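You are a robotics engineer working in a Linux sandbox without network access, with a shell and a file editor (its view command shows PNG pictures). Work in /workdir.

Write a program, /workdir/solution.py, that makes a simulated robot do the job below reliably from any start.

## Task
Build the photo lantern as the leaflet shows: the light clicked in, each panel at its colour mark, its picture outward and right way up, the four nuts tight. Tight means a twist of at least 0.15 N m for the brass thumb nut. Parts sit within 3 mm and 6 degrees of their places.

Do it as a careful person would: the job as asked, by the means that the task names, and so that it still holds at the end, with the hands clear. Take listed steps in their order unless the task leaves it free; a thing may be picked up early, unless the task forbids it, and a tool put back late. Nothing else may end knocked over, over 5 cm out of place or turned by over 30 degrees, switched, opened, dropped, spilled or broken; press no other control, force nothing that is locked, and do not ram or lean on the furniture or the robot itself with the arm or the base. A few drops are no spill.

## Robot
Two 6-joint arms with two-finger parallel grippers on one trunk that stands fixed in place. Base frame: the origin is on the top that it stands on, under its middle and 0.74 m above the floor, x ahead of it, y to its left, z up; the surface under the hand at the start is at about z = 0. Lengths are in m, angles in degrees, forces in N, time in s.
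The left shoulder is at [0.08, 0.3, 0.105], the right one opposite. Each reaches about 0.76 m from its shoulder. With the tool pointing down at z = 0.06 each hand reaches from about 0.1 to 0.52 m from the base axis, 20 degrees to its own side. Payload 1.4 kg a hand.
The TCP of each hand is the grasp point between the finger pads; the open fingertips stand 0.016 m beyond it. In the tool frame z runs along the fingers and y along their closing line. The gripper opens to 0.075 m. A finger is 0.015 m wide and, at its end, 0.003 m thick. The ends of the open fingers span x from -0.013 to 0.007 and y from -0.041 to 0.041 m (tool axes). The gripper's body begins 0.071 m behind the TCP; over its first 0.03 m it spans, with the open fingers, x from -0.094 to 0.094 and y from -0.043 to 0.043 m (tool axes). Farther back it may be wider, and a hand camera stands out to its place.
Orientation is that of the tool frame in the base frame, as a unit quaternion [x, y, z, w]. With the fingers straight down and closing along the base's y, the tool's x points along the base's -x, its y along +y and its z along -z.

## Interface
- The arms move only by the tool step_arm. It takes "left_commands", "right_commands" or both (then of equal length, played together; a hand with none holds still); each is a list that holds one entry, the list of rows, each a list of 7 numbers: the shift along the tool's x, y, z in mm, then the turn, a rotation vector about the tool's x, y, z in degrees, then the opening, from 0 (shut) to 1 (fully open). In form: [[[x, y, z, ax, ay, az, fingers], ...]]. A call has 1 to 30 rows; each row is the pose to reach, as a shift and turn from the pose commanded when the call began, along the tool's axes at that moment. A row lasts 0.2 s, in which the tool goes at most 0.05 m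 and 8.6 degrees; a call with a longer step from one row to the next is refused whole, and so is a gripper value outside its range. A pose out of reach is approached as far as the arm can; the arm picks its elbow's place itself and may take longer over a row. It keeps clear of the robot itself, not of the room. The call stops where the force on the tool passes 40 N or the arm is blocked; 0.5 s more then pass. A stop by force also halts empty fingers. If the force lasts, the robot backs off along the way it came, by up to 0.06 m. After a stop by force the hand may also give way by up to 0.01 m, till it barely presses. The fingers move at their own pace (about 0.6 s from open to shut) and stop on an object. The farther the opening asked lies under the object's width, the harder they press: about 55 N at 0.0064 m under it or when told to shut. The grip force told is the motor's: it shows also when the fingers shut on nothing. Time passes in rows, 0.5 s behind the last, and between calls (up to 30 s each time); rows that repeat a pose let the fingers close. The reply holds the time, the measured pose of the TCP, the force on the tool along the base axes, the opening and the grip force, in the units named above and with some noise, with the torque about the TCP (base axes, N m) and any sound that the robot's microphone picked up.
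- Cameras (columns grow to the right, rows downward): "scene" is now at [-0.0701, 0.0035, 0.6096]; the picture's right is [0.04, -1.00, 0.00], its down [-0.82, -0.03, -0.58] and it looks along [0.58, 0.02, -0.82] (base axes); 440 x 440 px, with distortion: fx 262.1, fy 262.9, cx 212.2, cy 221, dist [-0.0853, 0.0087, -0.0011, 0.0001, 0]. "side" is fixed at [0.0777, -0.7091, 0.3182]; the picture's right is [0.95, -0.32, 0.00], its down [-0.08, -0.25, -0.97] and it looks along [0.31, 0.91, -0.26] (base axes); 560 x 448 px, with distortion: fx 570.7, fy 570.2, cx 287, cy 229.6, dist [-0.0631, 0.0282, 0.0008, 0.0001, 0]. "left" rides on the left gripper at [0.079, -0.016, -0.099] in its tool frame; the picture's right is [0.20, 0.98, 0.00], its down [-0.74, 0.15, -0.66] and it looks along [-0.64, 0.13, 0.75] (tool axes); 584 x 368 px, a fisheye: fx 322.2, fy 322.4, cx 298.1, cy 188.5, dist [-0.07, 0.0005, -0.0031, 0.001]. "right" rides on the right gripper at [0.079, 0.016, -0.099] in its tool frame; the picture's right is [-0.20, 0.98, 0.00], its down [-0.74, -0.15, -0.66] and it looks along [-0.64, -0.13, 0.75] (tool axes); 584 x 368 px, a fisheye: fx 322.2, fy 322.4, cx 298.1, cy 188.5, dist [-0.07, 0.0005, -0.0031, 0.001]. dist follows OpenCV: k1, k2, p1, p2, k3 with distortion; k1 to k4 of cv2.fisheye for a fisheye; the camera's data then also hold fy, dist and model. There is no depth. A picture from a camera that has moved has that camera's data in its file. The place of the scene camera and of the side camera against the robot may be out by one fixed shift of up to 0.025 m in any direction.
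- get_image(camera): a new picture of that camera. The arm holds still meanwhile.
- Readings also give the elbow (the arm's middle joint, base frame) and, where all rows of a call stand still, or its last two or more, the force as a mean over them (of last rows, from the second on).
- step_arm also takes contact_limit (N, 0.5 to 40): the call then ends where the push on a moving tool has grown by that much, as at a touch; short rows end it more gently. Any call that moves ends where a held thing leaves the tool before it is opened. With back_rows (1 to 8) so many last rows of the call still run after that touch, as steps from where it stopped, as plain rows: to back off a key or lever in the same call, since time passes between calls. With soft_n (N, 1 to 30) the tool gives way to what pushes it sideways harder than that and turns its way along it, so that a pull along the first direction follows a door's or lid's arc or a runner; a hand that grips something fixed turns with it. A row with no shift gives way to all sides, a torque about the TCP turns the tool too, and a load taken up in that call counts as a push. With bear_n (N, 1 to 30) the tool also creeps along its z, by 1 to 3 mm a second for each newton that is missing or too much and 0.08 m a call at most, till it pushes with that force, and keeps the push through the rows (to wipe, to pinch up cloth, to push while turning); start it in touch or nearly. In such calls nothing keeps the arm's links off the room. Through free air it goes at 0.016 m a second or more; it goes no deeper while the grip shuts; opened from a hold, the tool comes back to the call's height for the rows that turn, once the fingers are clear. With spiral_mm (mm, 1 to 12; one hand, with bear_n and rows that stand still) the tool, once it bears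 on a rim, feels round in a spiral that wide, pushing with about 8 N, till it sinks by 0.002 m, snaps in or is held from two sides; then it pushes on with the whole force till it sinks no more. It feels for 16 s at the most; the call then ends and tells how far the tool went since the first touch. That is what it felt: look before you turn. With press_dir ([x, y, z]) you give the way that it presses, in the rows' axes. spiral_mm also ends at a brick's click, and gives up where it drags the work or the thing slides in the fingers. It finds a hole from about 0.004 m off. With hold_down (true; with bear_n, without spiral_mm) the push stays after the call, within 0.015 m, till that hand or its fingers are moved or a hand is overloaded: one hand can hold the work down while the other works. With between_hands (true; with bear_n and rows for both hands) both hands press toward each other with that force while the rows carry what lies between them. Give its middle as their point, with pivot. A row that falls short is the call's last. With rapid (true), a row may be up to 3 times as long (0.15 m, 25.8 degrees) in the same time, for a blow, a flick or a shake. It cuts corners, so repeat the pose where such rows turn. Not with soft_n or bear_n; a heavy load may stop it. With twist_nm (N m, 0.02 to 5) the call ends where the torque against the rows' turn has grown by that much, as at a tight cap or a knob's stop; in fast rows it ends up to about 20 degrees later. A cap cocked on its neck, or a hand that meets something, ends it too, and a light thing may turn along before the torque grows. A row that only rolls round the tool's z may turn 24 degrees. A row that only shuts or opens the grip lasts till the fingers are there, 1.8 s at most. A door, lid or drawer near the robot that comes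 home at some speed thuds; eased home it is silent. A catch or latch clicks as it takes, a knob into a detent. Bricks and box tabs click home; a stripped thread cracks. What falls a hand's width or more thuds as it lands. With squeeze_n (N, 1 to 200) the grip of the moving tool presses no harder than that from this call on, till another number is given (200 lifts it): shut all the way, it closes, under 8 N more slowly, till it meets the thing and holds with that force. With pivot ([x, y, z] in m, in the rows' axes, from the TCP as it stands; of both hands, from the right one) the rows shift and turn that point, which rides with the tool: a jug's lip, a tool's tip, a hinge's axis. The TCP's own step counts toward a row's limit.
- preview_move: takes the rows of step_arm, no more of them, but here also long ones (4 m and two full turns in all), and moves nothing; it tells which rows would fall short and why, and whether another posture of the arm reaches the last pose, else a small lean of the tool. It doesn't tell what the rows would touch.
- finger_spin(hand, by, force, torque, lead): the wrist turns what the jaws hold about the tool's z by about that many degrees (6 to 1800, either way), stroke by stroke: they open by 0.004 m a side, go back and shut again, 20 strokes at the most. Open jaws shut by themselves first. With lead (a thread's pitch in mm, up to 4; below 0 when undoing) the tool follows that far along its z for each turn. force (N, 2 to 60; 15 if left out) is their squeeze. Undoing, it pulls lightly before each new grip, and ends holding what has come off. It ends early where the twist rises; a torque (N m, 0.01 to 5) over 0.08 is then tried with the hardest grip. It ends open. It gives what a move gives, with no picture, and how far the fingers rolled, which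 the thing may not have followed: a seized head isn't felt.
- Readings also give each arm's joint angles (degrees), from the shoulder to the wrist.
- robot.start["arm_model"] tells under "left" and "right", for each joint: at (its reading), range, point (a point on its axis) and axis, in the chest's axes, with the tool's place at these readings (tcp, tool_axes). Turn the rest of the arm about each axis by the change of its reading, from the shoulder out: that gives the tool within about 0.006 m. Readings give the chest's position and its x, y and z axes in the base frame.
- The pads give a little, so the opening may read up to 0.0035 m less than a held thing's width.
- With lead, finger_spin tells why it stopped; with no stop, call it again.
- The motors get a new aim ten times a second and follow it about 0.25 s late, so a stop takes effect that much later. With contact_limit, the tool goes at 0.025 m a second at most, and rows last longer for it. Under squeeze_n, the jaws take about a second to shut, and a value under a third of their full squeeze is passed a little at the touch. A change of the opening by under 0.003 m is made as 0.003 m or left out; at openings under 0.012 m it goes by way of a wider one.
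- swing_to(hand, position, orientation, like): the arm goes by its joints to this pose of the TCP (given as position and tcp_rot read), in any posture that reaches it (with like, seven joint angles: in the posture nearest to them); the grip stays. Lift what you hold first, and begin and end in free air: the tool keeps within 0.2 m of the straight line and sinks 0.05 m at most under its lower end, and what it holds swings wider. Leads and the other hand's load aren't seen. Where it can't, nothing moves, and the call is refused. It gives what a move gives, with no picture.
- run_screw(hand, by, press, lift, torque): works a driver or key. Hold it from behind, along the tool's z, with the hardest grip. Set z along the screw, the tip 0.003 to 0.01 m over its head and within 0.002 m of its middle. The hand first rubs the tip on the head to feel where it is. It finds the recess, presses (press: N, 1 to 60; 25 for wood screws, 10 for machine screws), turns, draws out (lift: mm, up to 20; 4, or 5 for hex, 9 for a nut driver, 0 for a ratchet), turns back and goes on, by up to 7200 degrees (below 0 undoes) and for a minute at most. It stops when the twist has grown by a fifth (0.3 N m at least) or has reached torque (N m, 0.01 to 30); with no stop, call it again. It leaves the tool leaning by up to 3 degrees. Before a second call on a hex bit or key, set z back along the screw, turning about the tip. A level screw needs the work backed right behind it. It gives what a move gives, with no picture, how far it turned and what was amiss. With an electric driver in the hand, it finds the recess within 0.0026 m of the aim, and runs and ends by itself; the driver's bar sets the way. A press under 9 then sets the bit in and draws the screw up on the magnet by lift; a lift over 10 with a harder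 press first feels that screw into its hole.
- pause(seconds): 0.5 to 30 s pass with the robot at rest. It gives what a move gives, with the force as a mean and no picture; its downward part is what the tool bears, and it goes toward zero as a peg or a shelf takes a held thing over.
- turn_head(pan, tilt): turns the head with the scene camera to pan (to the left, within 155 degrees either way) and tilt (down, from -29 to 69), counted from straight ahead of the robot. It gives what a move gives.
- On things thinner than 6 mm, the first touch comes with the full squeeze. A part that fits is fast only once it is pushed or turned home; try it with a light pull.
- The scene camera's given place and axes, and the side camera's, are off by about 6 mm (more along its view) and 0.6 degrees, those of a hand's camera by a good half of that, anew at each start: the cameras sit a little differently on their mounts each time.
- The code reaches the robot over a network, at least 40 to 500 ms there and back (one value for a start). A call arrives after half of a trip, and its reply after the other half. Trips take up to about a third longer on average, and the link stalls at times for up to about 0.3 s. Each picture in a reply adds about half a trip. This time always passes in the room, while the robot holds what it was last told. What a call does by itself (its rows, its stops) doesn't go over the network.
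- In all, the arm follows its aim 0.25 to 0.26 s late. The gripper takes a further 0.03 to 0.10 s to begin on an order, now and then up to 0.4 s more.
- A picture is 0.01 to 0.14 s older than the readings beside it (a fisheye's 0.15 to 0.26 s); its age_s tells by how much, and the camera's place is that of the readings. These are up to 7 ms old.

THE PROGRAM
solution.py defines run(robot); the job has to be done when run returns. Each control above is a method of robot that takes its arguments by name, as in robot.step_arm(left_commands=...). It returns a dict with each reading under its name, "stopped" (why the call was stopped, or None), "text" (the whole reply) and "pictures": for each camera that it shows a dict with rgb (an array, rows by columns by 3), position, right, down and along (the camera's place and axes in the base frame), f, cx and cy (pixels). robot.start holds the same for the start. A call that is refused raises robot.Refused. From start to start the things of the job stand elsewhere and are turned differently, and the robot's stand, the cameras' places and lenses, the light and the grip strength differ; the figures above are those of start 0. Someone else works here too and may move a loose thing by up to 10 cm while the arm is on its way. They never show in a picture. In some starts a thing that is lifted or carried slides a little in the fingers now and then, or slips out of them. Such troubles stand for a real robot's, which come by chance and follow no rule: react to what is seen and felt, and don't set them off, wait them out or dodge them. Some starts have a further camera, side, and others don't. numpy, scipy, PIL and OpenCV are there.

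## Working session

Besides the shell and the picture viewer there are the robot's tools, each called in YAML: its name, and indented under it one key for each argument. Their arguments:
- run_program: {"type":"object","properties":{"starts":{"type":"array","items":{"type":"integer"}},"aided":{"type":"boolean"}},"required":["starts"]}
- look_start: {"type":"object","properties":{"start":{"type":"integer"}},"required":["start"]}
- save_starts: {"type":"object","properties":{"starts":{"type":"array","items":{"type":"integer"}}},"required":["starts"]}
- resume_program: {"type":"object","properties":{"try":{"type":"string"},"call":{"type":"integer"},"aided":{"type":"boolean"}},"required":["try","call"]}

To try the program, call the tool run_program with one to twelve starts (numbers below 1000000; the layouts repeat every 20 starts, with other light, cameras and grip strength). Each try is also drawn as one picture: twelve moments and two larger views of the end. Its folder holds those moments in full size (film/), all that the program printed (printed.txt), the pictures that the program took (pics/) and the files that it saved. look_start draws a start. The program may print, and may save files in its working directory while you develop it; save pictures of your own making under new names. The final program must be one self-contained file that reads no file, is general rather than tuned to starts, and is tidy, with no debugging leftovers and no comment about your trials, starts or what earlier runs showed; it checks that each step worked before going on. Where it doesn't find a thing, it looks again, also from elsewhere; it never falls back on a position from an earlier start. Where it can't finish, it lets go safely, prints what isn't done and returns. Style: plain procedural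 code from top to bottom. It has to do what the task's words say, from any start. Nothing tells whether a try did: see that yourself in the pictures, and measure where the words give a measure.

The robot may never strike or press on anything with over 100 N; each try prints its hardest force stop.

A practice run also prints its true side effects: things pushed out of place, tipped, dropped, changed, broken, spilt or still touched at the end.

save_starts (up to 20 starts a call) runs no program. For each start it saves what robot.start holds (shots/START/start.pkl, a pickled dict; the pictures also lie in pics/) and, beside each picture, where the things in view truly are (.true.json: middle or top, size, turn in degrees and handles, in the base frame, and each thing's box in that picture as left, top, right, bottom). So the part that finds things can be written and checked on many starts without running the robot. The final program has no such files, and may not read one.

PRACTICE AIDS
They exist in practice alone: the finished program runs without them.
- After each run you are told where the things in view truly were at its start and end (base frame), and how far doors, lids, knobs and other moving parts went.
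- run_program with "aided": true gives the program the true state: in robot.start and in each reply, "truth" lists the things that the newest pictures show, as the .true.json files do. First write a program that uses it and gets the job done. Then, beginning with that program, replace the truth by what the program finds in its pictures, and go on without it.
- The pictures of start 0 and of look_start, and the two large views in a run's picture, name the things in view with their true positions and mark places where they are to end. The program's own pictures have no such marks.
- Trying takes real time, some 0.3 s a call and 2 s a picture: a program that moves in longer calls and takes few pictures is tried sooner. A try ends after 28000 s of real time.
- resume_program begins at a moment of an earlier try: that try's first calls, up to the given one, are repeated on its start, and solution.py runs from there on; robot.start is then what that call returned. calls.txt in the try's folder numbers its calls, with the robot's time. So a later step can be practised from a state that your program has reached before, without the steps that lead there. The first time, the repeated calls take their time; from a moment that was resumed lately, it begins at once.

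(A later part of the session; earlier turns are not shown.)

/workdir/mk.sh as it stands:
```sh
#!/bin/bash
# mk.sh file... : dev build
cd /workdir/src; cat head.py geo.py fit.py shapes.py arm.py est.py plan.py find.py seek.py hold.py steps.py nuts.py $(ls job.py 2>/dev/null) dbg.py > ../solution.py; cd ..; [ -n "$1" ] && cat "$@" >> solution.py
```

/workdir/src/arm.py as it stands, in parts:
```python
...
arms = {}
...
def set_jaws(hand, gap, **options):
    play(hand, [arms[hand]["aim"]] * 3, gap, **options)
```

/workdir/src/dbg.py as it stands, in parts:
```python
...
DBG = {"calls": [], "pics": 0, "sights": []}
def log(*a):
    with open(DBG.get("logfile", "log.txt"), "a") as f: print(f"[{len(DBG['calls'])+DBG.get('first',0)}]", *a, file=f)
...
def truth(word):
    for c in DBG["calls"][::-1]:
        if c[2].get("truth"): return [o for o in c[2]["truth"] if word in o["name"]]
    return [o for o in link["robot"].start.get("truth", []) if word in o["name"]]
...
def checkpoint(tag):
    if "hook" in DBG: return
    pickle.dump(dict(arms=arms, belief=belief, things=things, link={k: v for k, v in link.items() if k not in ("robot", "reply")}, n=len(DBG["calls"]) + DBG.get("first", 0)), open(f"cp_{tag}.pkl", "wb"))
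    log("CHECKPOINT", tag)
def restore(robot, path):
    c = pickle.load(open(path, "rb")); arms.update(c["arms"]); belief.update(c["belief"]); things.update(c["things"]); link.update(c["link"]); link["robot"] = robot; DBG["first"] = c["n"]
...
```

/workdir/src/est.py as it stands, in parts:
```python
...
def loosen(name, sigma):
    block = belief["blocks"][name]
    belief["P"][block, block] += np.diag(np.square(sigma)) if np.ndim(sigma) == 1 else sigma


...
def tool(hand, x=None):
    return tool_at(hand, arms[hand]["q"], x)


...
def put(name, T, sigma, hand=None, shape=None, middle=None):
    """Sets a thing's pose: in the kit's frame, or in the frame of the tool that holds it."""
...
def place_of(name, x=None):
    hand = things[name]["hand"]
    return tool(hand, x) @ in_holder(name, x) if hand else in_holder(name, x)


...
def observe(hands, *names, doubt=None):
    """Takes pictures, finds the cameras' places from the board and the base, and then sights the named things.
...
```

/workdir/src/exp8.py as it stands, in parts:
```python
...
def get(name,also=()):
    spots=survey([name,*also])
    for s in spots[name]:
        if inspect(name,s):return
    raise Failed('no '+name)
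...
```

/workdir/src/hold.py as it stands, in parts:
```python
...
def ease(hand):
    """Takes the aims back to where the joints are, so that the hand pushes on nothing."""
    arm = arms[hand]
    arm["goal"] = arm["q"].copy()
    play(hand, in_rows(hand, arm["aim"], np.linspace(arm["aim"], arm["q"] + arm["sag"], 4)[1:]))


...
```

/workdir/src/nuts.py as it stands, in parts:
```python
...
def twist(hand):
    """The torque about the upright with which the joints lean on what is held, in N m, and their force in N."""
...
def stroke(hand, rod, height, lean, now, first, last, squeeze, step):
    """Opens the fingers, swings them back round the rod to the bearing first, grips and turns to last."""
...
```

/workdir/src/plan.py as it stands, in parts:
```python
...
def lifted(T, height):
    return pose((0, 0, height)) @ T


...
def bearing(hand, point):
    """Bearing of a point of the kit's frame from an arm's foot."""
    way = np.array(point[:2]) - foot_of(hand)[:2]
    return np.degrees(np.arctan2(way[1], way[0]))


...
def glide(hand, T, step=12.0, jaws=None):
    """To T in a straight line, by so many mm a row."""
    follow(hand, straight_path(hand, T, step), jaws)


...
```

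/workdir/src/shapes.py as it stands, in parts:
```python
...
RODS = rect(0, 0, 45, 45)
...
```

View /workdir/view/a.png

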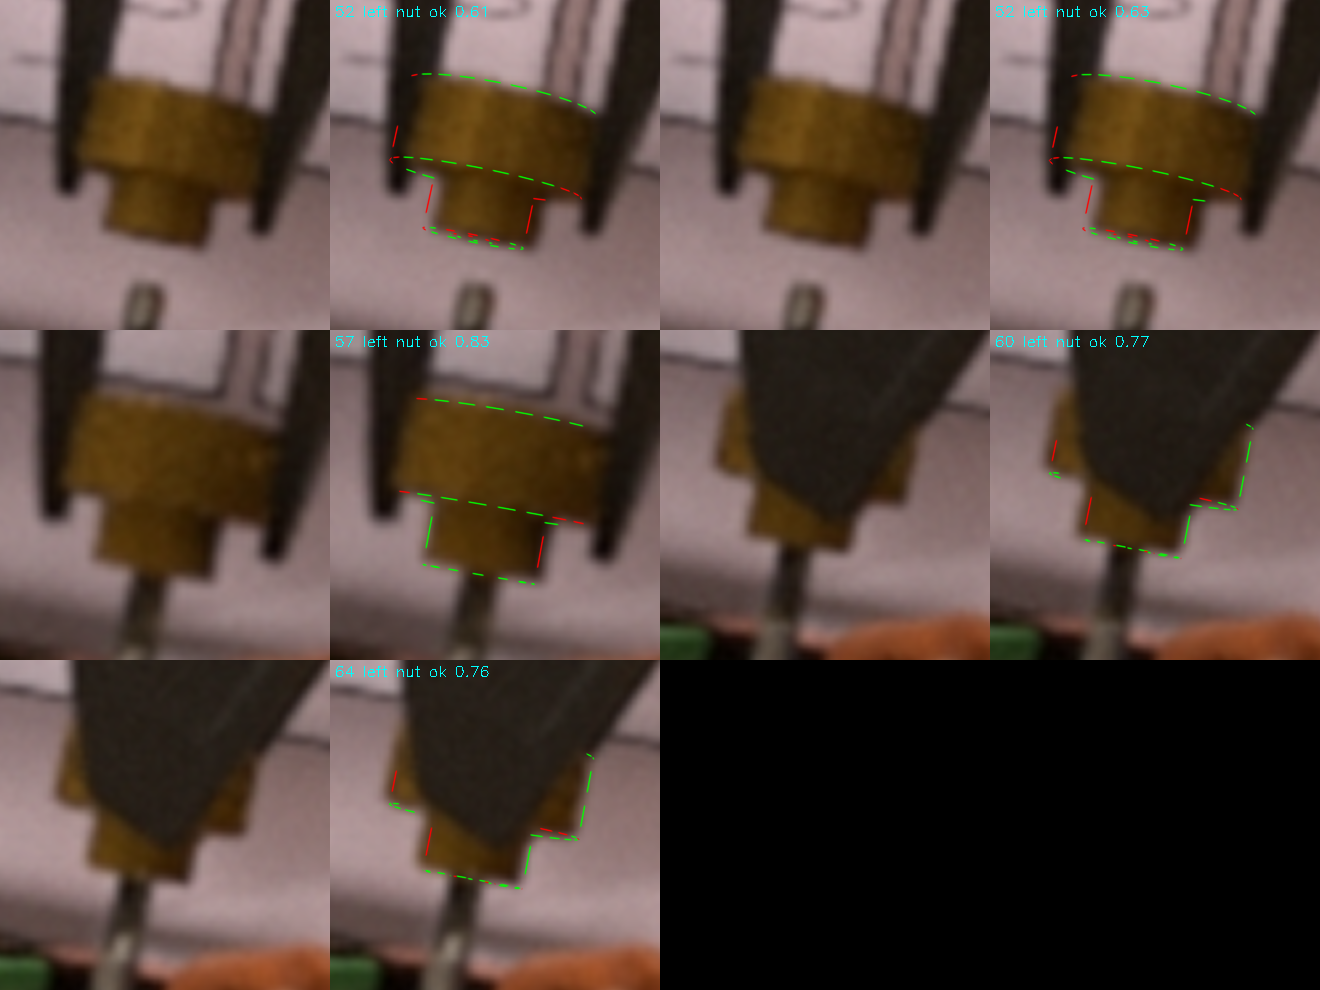

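```bash
cd /workdir; export OMP_NUM_THREADS=1; grep CHECK runs/014_start0/log.txt; cat > src/exp9.py <<'E'
def nut_truth():
    return [(np.round(o['centre'],4)[2],o.get('yaw'),o.get('tilt')) for o in truth('nut') if o['centre'][2]>.05]+[(o['centre'],o['yaw'],o.get('tilt')) for o in truth('lantern base')]
def main(robot):
    restore(robot,'/workdir/runs/014_start0/cp_turned.pkl')
    hand='right';rod=RODS[2];b=bearing('right',rod);lean=24
    ease(hand);put('nut',place_of('nut'),(.5,.5,1,1,1,.1));set_jaws(hand,32)
    observe(['left'],'nut');log('free',place_of('nut')[2,3],nut_truth())
    for k in range(16):
        z=place_of('nut')[2,3];y=tool(hand)[:3,1];now=np.degrees(np.arctan2(-y[0],y[1]))
        try:stroke(hand,rod,z-1.5,lean,now,b+60,b-60,4.5,7.5 if k<3 else 14)
        except Failed as e:log('FAILED',e)
        r=DBG['calls'][-1][2];w=twist(hand);A=arms[hand]
        loosen('nut',(.3,.3,1,.3,.3,.1));observe(['left'],'nut')
        log('stroke',k,place_of('nut')[:3,3],w,A['aim']-A['sag']-A['q'],r['right_gripper_force'],r['right_contact_force'],r['right_ft_torque'],nut_truth())
    checkpoint('run')
    set_jaws(hand,34);glide(hand,lifted(tool(hand),30))
E
./mk.sh src/exp9.py
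```

```text
[25] CHECKPOINT kit
[46] CHECKPOINT over
[57] CHECKPOINT sunk
[60] CHECKPOINT turned
```

resume_program:
  try: "014_start0"
  call: 60
  aided: true

```text
start 0: the program ran to its end; ended at 223 s after 44 calls; force stops 0; side effects: none; picture: runs/015_start0/film.png
truly, at the start (base frame, m): lantern post middle [0.457, 0.18, 0.056], turned -90.0 degrees; red lantern panel middle [0.425, -0.23, 0.054], turned -90.0 degrees; lantern post middle [0.395, 0.18, 0.056], turned -90.0 degrees; yellow lantern panel middle [0.359, -0.122, 0.054], turned -90.0 degrees; lantern post middle [0.457, 0.25, 0.056], turned -90.0 degrees; green lantern panel middle [0.359, -0.23, 0.054], turned -90.0 degrees; lantern post middle [0.395, 0.25, 0.056], turned -90.0 degrees; blue lantern panel middle [0.425, -0.122, 0.054], turned -90.0 degrees; lantern roof middle [0.274, 0.211, 0.028], turned -46.0 degrees; lantern puck light middle [0.469, 0.067, 0.023], turned -5.0 degrees; brass thumb nut middle [0.205, -0.065, 0.011], turned 93.0 degrees; brass thumb nut middle [0.226, -0.124, 0.019], turned -26.0 degrees; brass thumb nut middle [0.286, -0.185, 0.019], turned 178.0 degrees; brass thumb nut middle [0.267, -0.254, 0.019], turned -90.0 degrees; lantern base middle [0.333, 0.03, 0.068], turned -90.0 degrees; lantern kit board middle [0.355, 0.03, 0.013], turned -90.0 degrees
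truly, at the end (base frame, m): lantern post middle [0.457, 0.18, 0.056], turned -90.0 degrees; red lantern panel middle [0.425, -0.23, 0.054], turned -90.0 degrees; lantern post middle [0.395, 0.18, 0.056], turned -90.0 degrees; yellow lantern panel middle [0.359, -0.122, 0.054], turned -90.0 degrees; lantern post middle [0.457, 0.25, 0.056], turned -90.0 degrees; green lantern panel middle [0.359, -0.23, 0.054], turned -90.0 degrees; lantern post middle [0.395, 0.25, 0.056], turned -90.0 degrees; blue lantern panel middle [0.425, -0.122, 0.054], turned -90.0 degrees; lantern roof middle [0.274, 0.211, 0.028], turned -46.0 degrees; lantern puck light middle [0.469, 0.067, 0.023], turned -5.0 degrees; brass thumb nut middle [0.205, -0.065, 0.011], turned 93.0 degrees; brass thumb nut middle [0.288, -0.015, 0.127], turned -165.0 degrees; brass thumb nut middle [0.286, -0.185, 0.019], turned 178.0 degrees; brass thumb nut middle [0.267, -0.254, 0.019], turned -90.0 degrees; lantern base middle [0.333, 0.03, 0.068], turned -90.0 degrees; lantern kit board middle [0.355, 0.03, 0.013], turned -90.0 degrees
```

```bash
cd /workdir; grep -v 'sight\|retake\|route' runs/015*/log.txt | sed 's/array//g; s/np.float64//g; s/  */ /g' | cut -c1-260
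```

```text
[63] free 121.85469576724769 [((0.131), -62.0, 0), ([0.333, 0.03, 0.068], -90.0, 0)]
[65] stroke 0 [-46.48 -45.31 121.68] [ 0.26 1.61 0.82 -0.4 0.17 -0.14] [ 0.31 0.44 -0.31 0.44 -0.08 0.66] 26.3 [0.0, -3.0, 0.1] [0.05, -0.02, 0.07] [((0.131), -180.0, 0), ([0.333, 0.03, 0.068], -90.0, 0)]
[68] stroke 1 [-46.47 -45.39 121.37] [ 0.01 0.29 0.1 -0.07 0.05 -0.06] [ 0.19 0.34 -0.15 0.36 -0.33 0.56] 21.2 [-0.4, -2.3, -0.4] [0.03, 0.03, 0.05] [((0.131), 61.0, 0), ([0.333, 0.03, 0.068], -90.0, 0)]
[71] stroke 2 [-46.38 -45.42 121.18] [ 2.36 4.66 3.02 -1.22 0.82 -0.31] [ 0.25 0.75 -0.64 0.78 -0.12 0.65] 26.2 [1.0, -1.1, 0.3] [-0.14, 0.06, 0.02] [((0.13), -58.0, 0), ([0.333, 0.03, 0.068], -90.0, 0)]
[73] stroke 3 [-46.41 -45.51 120.87] [-0.24 0.21 0. -0.03 -0.03 -0.04] [ 0.26 0.31 -0.01 0.22 -0.15 0.46] 25.5 [-0.7, -0.7, 0.0] [0.06, -0.04, -0.01] [((0.13), -177.0, 0), ([0.333, 0.03, 0.068], -90.0, 0)]
[75] stroke 4 [-46.2 -45.55 120.72] [ 0.32 1.42 0.84 -0.37 0.18 -0.13] [ 0.27 0.42 -0.3 0.55 -0.14 0.6 ] 20.8 [0.2, -0.2, 0.0] [-0.1, 0.07, 0.06] [((0.13), 62.0, 0), ([0.333, 0.03, 0.068], -90.0, 0)]
[77] stroke 5 [-46.14 -45.58 120.39] [ 0. -0. 0. 0.01 0.01 0. ] [ 0.17 0.25 0.03 0.09 -0.28 0.22] 26.2 [-0.1, -2.4, 0.9] [0.02, 0.01, 0.02] [((0.13), -58.0, 0), ([0.333, 0.03, 0.068], -90.0, 0)]
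[79] stroke 6 [-46.01 -45.62 120.03] [-0.03 0.67 0.21 -0.16 0.06 -0.07] [ 0.27 0.38 -0.22 0.38 -0.32 0.48] 25.8 [-0.1, -2.5, 0.8] [0.02, 0.04, 0.01] [((0.129), -176.0, 0), ([0.333, 0.03, 0.068], -90.0, 0)]
[81] stroke 7 [-45.88 -45.61 119.81] [ 0.12 0.62 0.38 -0.17 0.09 -0.09] [ 0.22 0.36 -0.24 0.47 -0.13 0.55] 20.6 [0.1, -2.6, -0.3] [0.02, 0.02, 0.02] [((0.129), 62.0, 0), ([0.333, 0.03, 0.068], -90.0, 0)]
[83] stroke 8 [-45.81 -45.57 119.63] [-0.13 0.12 0.09 -0.04 0. -0.07] [ 0.11 0.3 -0.16 0.38 -0.2 0.6 ] 31.3 [0.1, -2.6, -0.2] [0.0, 0.02, 0.04] [((0.129), -57.0, 0), ([0.333, 0.03, 0.068], -90.0, 0)]
[86] stroke 9 [-45.75 -45.58 119.58] [-0.16 0.12 -0. -0.02 -0.02 -0.03] [ 0.24 0.28 -0.06 0.17 0.02 0.38] 24.4 [-0.8, -2.3, -0.2] [0.09, -0.05, -0.02] [((0.129), -171.0, 0), ([0.333, 0.03, 0.068], -90.0, 0)]
[88] stroke 10 [-45.76 -45.59 119.01] [ 1.73 3.53 2.46 -0.93 0.65 -0.24] [ 0.25 0.6 -0.55 0.82 -0.4 0.53] 20.7 [-0.3, -2.1, -0.2] [-0.01, -0.04, 0.04] [((0.128), 67.0, 0), ([0.333, 0.03, 0.068], -90.0, 0)]
[91] stroke 11 [-45.7 -45.57 118.79] [ 1.28 3.36 1.85 -0.86 0.52 -0.25] [ 0.31 0.66 -0.45 0.74 -0.32 0.73] 27.1 [1.1, -1.8, 0.4] [-0.12, 0.08, 0.09] [((0.128), -53.0, 0), ([0.333, 0.03, 0.068], -90.0, 0)]
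[94] stroke 12 [-45.56 -45.61 118.57] [ 0.2 0.85 0.06 -0.19 0.08 -0.08] [ 0.24 0.46 -0.06 0.13 0.04 0.5 ] 19.2 [0.3, 0.7, -0.6] [-0.1, 0.03, 0.02] [((0.128), -166.0, 0), ([0.333, 0.03, 0.068], -90.0, 0)]
[97] stroke 13 [-45.55 -45.67 118.27] [ 0.86 1.53 0.86 -0.4 0.3 -0.1 ] [ 0.08 0.49 -0.31 0.47 -0.34 0.33] 26.2 [1.6, -0.6, 0.6] [-0.02, 0.06, 0.02] [((0.127), 73.0, 0), ([0.333, 0.03, 0.068], -90.0, 0)]
[99] stroke 14 [-45.46 -45.76 118.07] [-0.04 0.04 0.05 -0.01 0.02 -0.02] [ 0.18 0.3 -0.16 0.31 -0.33 0.36] 26.8 [-1.1, -2.8, -0.2] [0.09, -0.04, 0.06] [((0.127), -45.0, 0), ([0.333, 0.03, 0.068], -90.0, 0)]
[102] stroke 15 [-45.52 -45.82 117.85] [ 0.92 2.57 1.52 -0.67 0.4 -0.24] [ 0.26 0.55 -0.4 0.73 -0.21 0.9 ] 21.0 [0.0, -1.4, -0.8] [-0.13, 0.03, 0.05] [((0.127), -165.0, 0), ([0.333, 0.03, 0.068], -90.0, 0)]
[102] CHECKPOINT run
```

```bash
cd /workdir && ls && wc -l src/*.py && cat mk.sh && cat src/head.py src/geo.py src/arm.py
```

```text
ba1.py
ba2.py
ba3.py
cal4.pkl
dev.py
env.py
fake.py
kcal.py
kcal2.py
kcal3.py
kcal4.py
kin.py
lg.py
mk.sh
par.py
pics
replay.py
runs
shots
solution.py
src
src_v1
start0
sv.py
t1.py
t10.py
t11.py
t12.py
t13.py
t14.py
t15.py
t16.py
t17.py
t18.py
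t19.py
t2.py
t20.py
t21.py
t22.py
t3.py
t4.py
t5.py
t6.py
t7.py
t8.py
t9.py
tools_dump.py
tools_dump2.py
tr.py
view
vis0.py
   181 src/arm.py
    37 src/dbg.py
   243 src/est.py
    27 src/exp1.py
    23 src/exp2.py
    40 src/exp3.py
    22 src/exp4.py
    39 src/exp5.py
    18 src/exp6.py
    22 src/exp7.py
    63 src/exp8.py
    16 src/exp9.py
   129 src/find.py
   302 src/fit.py
    92 src/geo.py
     5 src/head.py
   227 src/hold.py
    75 src/motion0.py
    38 src/nuts.py
   210 src/plan.py
   137 src/seek.py
   170 src/shapes.py
   178 src/steps.py
  2294 total
#!/bin/bash
# mk.sh file... : dev build
cd /workdir/src; cat head.py geo.py fit.py shapes.py arm.py est.py plan.py find.py seek.py hold.py steps.py nuts.py $(ls job.py 2>/dev/null) dbg.py > ../solution.py; cd ..; [ -n "$1" ] && cat "$@" >> solution.py
import numpy as np
import cv2
from scipy.optimize import least_squares
from scipy.spatial import ConvexHull
from scipy.spatial.transform import Rotation
# ---------------------------------------------------------------- poses and cameras

def rot(v):
    """Rotation matrix of a rotation vector in degrees."""
    return cv2.Rodrigues(np.radians(np.asarray(v, float)))[0]


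def rvec(R):
    """Rotation vector, in degrees, of a rotation matrix or a pose."""
    R = R[:3, :3]
    twice_sine = np.array([R[2, 1] - R[1, 2], R[0, 2] - R[2, 0], R[1, 0] - R[0, 1]])
    size = np.sqrt(twice_sine @ twice_sine)
    if size < 1e-4 and R.trace() < 0:
        return np.degrees(cv2.Rodrigues(R)[0].ravel())
    return twice_sine * np.degrees(np.arctan2(size, R.trace() - 1)) / max(size, 1e-15)


def pose(p=(0, 0, 0), R=None):
    T = np.eye(4)
    T[:3, 3] = p
    if R is not None:
        T[:3, :3] = R[:3, :3]
    return T


def inv(T):
    return pose(-T[:3, :3].T @ T[:3, 3], T[:3, :3].T)


def turn(yaw):
    return rot((0, 0, yaw))


def nudge(x):
    """Pose of six numbers: a shift in mm and a rotation vector in degrees."""
    return pose(x[:3], rot(x[3:6]))


def six(T):
    return np.r_[T[:3, 3], rvec(T)]


def carry(T, P):
    return np.asarray(P, float) @ T[:3, :3].T + T[:3, 3]


def unit(v):
    return v / (np.linalg.norm(v, axis=-1, keepdims=True) + 1e-12)


def wrap(angle, period=360.0):
    return (angle + period / 2) % period - period / 2


def stated_pose(pic):
    axes = np.array([pic["right"], pic["down"], pic["along"]], float).T
    return pose(np.array(pic["position"]) * 1000, Rotation.from_matrix(axes).as_matrix())


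def project(pic, X):
    """Pixels of points given in the camera's frame."""
    k = pic["dist"]
    if pic["model"] == "fisheye":
        r = np.hypot(X[..., 0], X[..., 1]) + 1e-9
        t = np.minimum(np.arctan2(r, X[..., 2]), 1.5)
        t2 = t * t
        s = t * (1 + t2 * (k[0] + t2 * (k[1] + t2 * (k[2] + t2 * k[3])))) / r
        x, y = X[..., 0] * s, X[..., 1] * s
    else:
        z = np.maximum(X[..., 2], 1e-3)
        a, b = X[..., 0] / z, X[..., 1] / z
        r2 = np.minimum(a * a + b * b, 3.0)
        s = 1 + r2 * (k[0] + r2 * (k[1] + r2 * k[4]))
        x = a * s + 2 * k[2] * a * b + k[3] * (r2 + 2 * a * a)
        y = b * s + k[2] * (r2 + 2 * b * b) + 2 * k[3] * a * b
    return np.stack([pic["cx"] + pic["f"] * x, pic["cy"] + pic["fy"] * y], -1)


def rays(pic, uv):
    """Unit rays, in the camera's frame, through pixels."""
    K = np.array([[pic["f"], 0, pic["cx"]], [0, pic["fy"], pic["cy"]], [0, 0, 1.0]])
    undistort = cv2.fisheye.undistortPoints if pic["model"] == "fisheye" else cv2.undistortPoints
    flat = undistort(np.array(uv, float).reshape(-1, 1, 2), K, np.array(pic["dist"], float))[:, 0]
    return unit(np.c_[flat, np.ones(len(flat))])


def sample(image, uv):
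    """Image values at an array (rows, columns, 2) of pixels."""
    uv = np.clip(uv, -50, 5000).astype(np.float32)
    return cv2.remap(image, uv[..., 0], uv[..., 1], cv2.INTER_LINEAR, borderMode=cv2.BORDER_REPLICATE)


# ---------------------------------------------------------------- the arms

HANDS = ("left", "right")
SIDE_OF = {"left": 1, "right": -1}
JOINTS = [0, 1, 3, 4, 5, 6]
# For each joint: its play and its lag from friction (degrees), the give of its link (degrees per N m)
# and the stiffness of its drive (N m per degree).
BACKLASH = np.array([0.13, 0.02, 0.01, 0.01, 0.06, 0.02])
FRICTION = np.array([0.2, 0.3, 0.2, 0.22, 0.22, 0.22])
FLEX = np.array([0, 0.06, 0.14, 0.1, 0.54, 0.49])
STIFFNESS = np.array([1.3, 1.3, 1.3, 0.14, 0.14, 0.14])
OPEN = 75.0

arms = {}
link = {}


class Failed(Exception):
    """A step that could not be done."""


def other(hand):
    return "left" if hand == "right" else "right"


def read_pose(reply, hand):
    return pose(np.array(reply[hand + "_position"]) * 1000, Rotation.from_quat(reply[hand + "_tcp_rot"]).as_matrix())


def set_up_arms(robot):
    link["robot"] = robot
    link["heard"] = ""
    start = robot.start
    for hand in HANDS:
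        model = start["arm_model"][hand]
        home = pose(read_pose(start, hand)[:3, 3], Rotation.from_matrix(np.array(model["tool_axes"]).T).as_matrix())
        at = np.array(model["at"])[JOINTS]
        arms[hand] = {
            "at": at, "home": home, "limits": np.array(model["range"])[JOINTS],
            "points": (np.array(model["point"])[JOINTS] - model["tcp"]) * 1000 + home[:3, 3],
            "axes": unit(np.array(model["axis"])[JOINTS]),
            "mount": inv(home) @ stated_pose(start["pictures"][hand]), "seen_from": home,
            "q": at.copy(), "aim": at.copy(), "goal": at.copy(), "slack": at.copy(), "sag": np.zeros(6),
            "jaws": OPEN, "gap": start[hand + "_opening"] * 1000}


def chain(hand, q):
    """The tool's pose in the robot's frame at joint angles q, with the joints' points and axes."""
    arm = arms[hand]
    R, shift, points, axes = np.eye(3), np.zeros(3), [], []
    for point, axis, spin in zip(arm["points"], arm["axes"], arm["axes"] * np.radians(q - arm["at"])[:, None]):
        points.append(R @ point + shift)
        axes.append(R @ axis)
        R = R @ cv2.Rodrigues(spin)[0]
        shift = points[-1] - R @ point
    return pose(shift, R) @ arm["home"], np.array(points), np.array(axes)


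def jacobian(hand, q, tip=(0, 0, 0)):
    """Shift of a point of the tool (mm) and its turn (degrees) for each degree of each joint."""
    T, points, axes = chain(hand, q)
    return np.vstack([np.radians(np.cross(axes, carry(T, tip) - points)).T, axes.T])


def difference(T, now):
    return np.r_[T[:3, 3] - now[:3, 3], rvec(T[:3, :3] @ now[:3, :3].T)]


def solve(hand, forward, T, q):
    """Joint angles near q at which forward(q) is T, and their margin to the joints' ends."""
    q = np.array(q, float)
    weight = np.array([1, 1, 1, 3, 3, 3])
    for _ in range(25):
        miss = difference(T, forward(q)) * weight
        if np.abs(miss).max() < 0.01:
            limits = arms[hand]["limits"]
            return q, np.minimum(q - limits[:, 0], limits[:, 1] - q).min()
        J = jacobian(hand, q) * weight[:, None]
        step = np.linalg.solve(J.T @ J + 1e-3 * np.eye(6), J.T @ miss)
        q += step * min(1, 25 / np.abs(step).max())
    return q, -180.0


def note_joints(hand, q):
    """Takes in joint readings; behind each, the link stays put until its play is used up."""
    arms[hand]["q"] = q
    arms[hand]["slack"] = np.clip(arms[hand]["slack"], q - BACKLASH, q + BACKLASH)


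def note_reply(reply):
    """Blends the rounded readings of the tool's pose and of the joints."""
    weight = np.array([14, 14, 14, 28, 28, 28])
    for hand in HANDS:
        q = np.array(reply[hand + "_joint angles"])[JOINTS]
        J = jacobian(hand, q) * weight[:, None]
        miss = difference(read_pose(reply, hand), chain(hand, q)[0]) * weight
        note_joints(hand, q + np.linalg.solve(J.T @ J + 25 ** 2 * np.eye(6), J.T @ miss))
        arms[hand]["gap"] = reply[hand + "_opening"] * 1000
        arms[hand]["force"] = np.array(reply[hand + "_contact_force"])
        arms[hand]["torque"] = np.array(reply[hand + "_ft_torque"])
    link["heard"] += reply["text"]
    return reply


def take_up_aim(hand):
    """After a stop the commanded pose is unknown, so it is set anew to where the arm is."""
    arm = arms[hand]
    arm["aim"], arm["goal"] = arm["q"].copy(), arm["q"].copy()
    T = chain(hand, arm["aim"])[0]
    try:
        note_reply(link["robot"].swing_to(hand=hand, position=(T[:3, 3] / 1000).tolist(),
                                          orientation=Rotation.from_matrix(T[:3, :3]).as_quat().tolist(),
                                          like=np.insert(arm["aim"], 2, 0).tolist()))
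    except link["robot"].Refused:
        arm["aim"] = arm["q"] + arm["sag"]
    log("   took up aim", arm["aim"] - arm["q"])  #DBG


def play(hand, aims, jaws=None, **options):
    """Sends joint aims as rows, with one opening (mm) or one for each row."""
    arm = arms[hand]
    jaws = np.broadcast_to(arm["jaws"] if jaws is None else jaws, len(aims))
    for first in range(0, len(aims), 30):
        part = aims[first:first + 30]
        back = inv(chain(hand, arm["aim"])[0])
        rows = [[*map(float, six(back @ chain(hand, q)[0])), float(np.clip(gap / OPEN, 0, 1))]
                for q, gap in zip(part, jaws[first:])]
        reply = link["robot"].step_arm(**{hand + "_commands": [rows]}, **options)
        held_back = arm["aim"] - arm["q"]
        held_back -= np.clip(held_back, -3 * FRICTION, 3 * FRICTION)
        for q in part[:-1]:
            note_joints(hand, np.clip(arm["q"], q - held_back - FRICTION, q - held_back + FRICTION))
        note_reply(reply)
        arm["aim"], arm["jaws"] = np.array(part[-1]), jaws[first + len(part) - 1]
        log_reply(hand, reply)  #DBG
        if reply["stopped"] or "out of reach" in reply["text"]:
            take_up_aim(hand)
            raise Failed("the %s arm was stopped: %s" % (hand, reply["stopped"] or "out of reach"))


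def in_rows(hand, start, aims, shift=40.0, spin=7.5):
    """The aims, with others put between them wherever a step is too long for one row."""
    rows, before = [], chain(hand, start)[0]
    for q in aims:
        after = chain(hand, q)[0]
        step = difference(after, before)
        n = int(max(np.linalg.norm(step[:3]) / shift, np.linalg.norm(step[3:]) / spin)) + 1
        rows += list(np.linspace(start, q, n + 1)[1:])
        start, before = q, after
    return rows


def lead_along(hand, path):
    """Aims that take the joints along a path, leading each by its play and by what friction and load hold it back."""
    arm = arms[hand]
    last = arm["goal"]
    lead = np.clip(arm["aim"] - last - arm["sag"], -FRICTION, FRICTION)
    trail = first_trail = arm["slack"] - arm["q"]
    aims = []
    for q in path:
        lead = np.clip(lead + 2 * (q - last), -FRICTION, FRICTION)
        trail = np.clip(trail - 2 * (q - last), -BACKLASH, BACKLASH)
        arm["goal"], last = q + first_trail - trail, q
        aims.append(np.clip(arm["goal"] + lead + arm["sag"], arm["limits"][:, 0] + 0.3, arm["limits"][:, 1] - 0.3))
    return aims


def follow(hand, path, jaws=None):
    play(hand, in_rows(hand, arms[hand]["aim"], lead_along(hand, path + path[-1:])), jaws)


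def learn_sag(hand, gain=0.6):
    """After a move through free air: what the joints still lack is put down to the load."""
    arm = arms[hand]
    arm["sag"] += gain * np.clip(arm["goal"] - arm["q"], -1, 1)


def set_jaws(hand, gap, **options):
    play(hand, [arms[hand]["aim"]] * 3, gap, **options)
```

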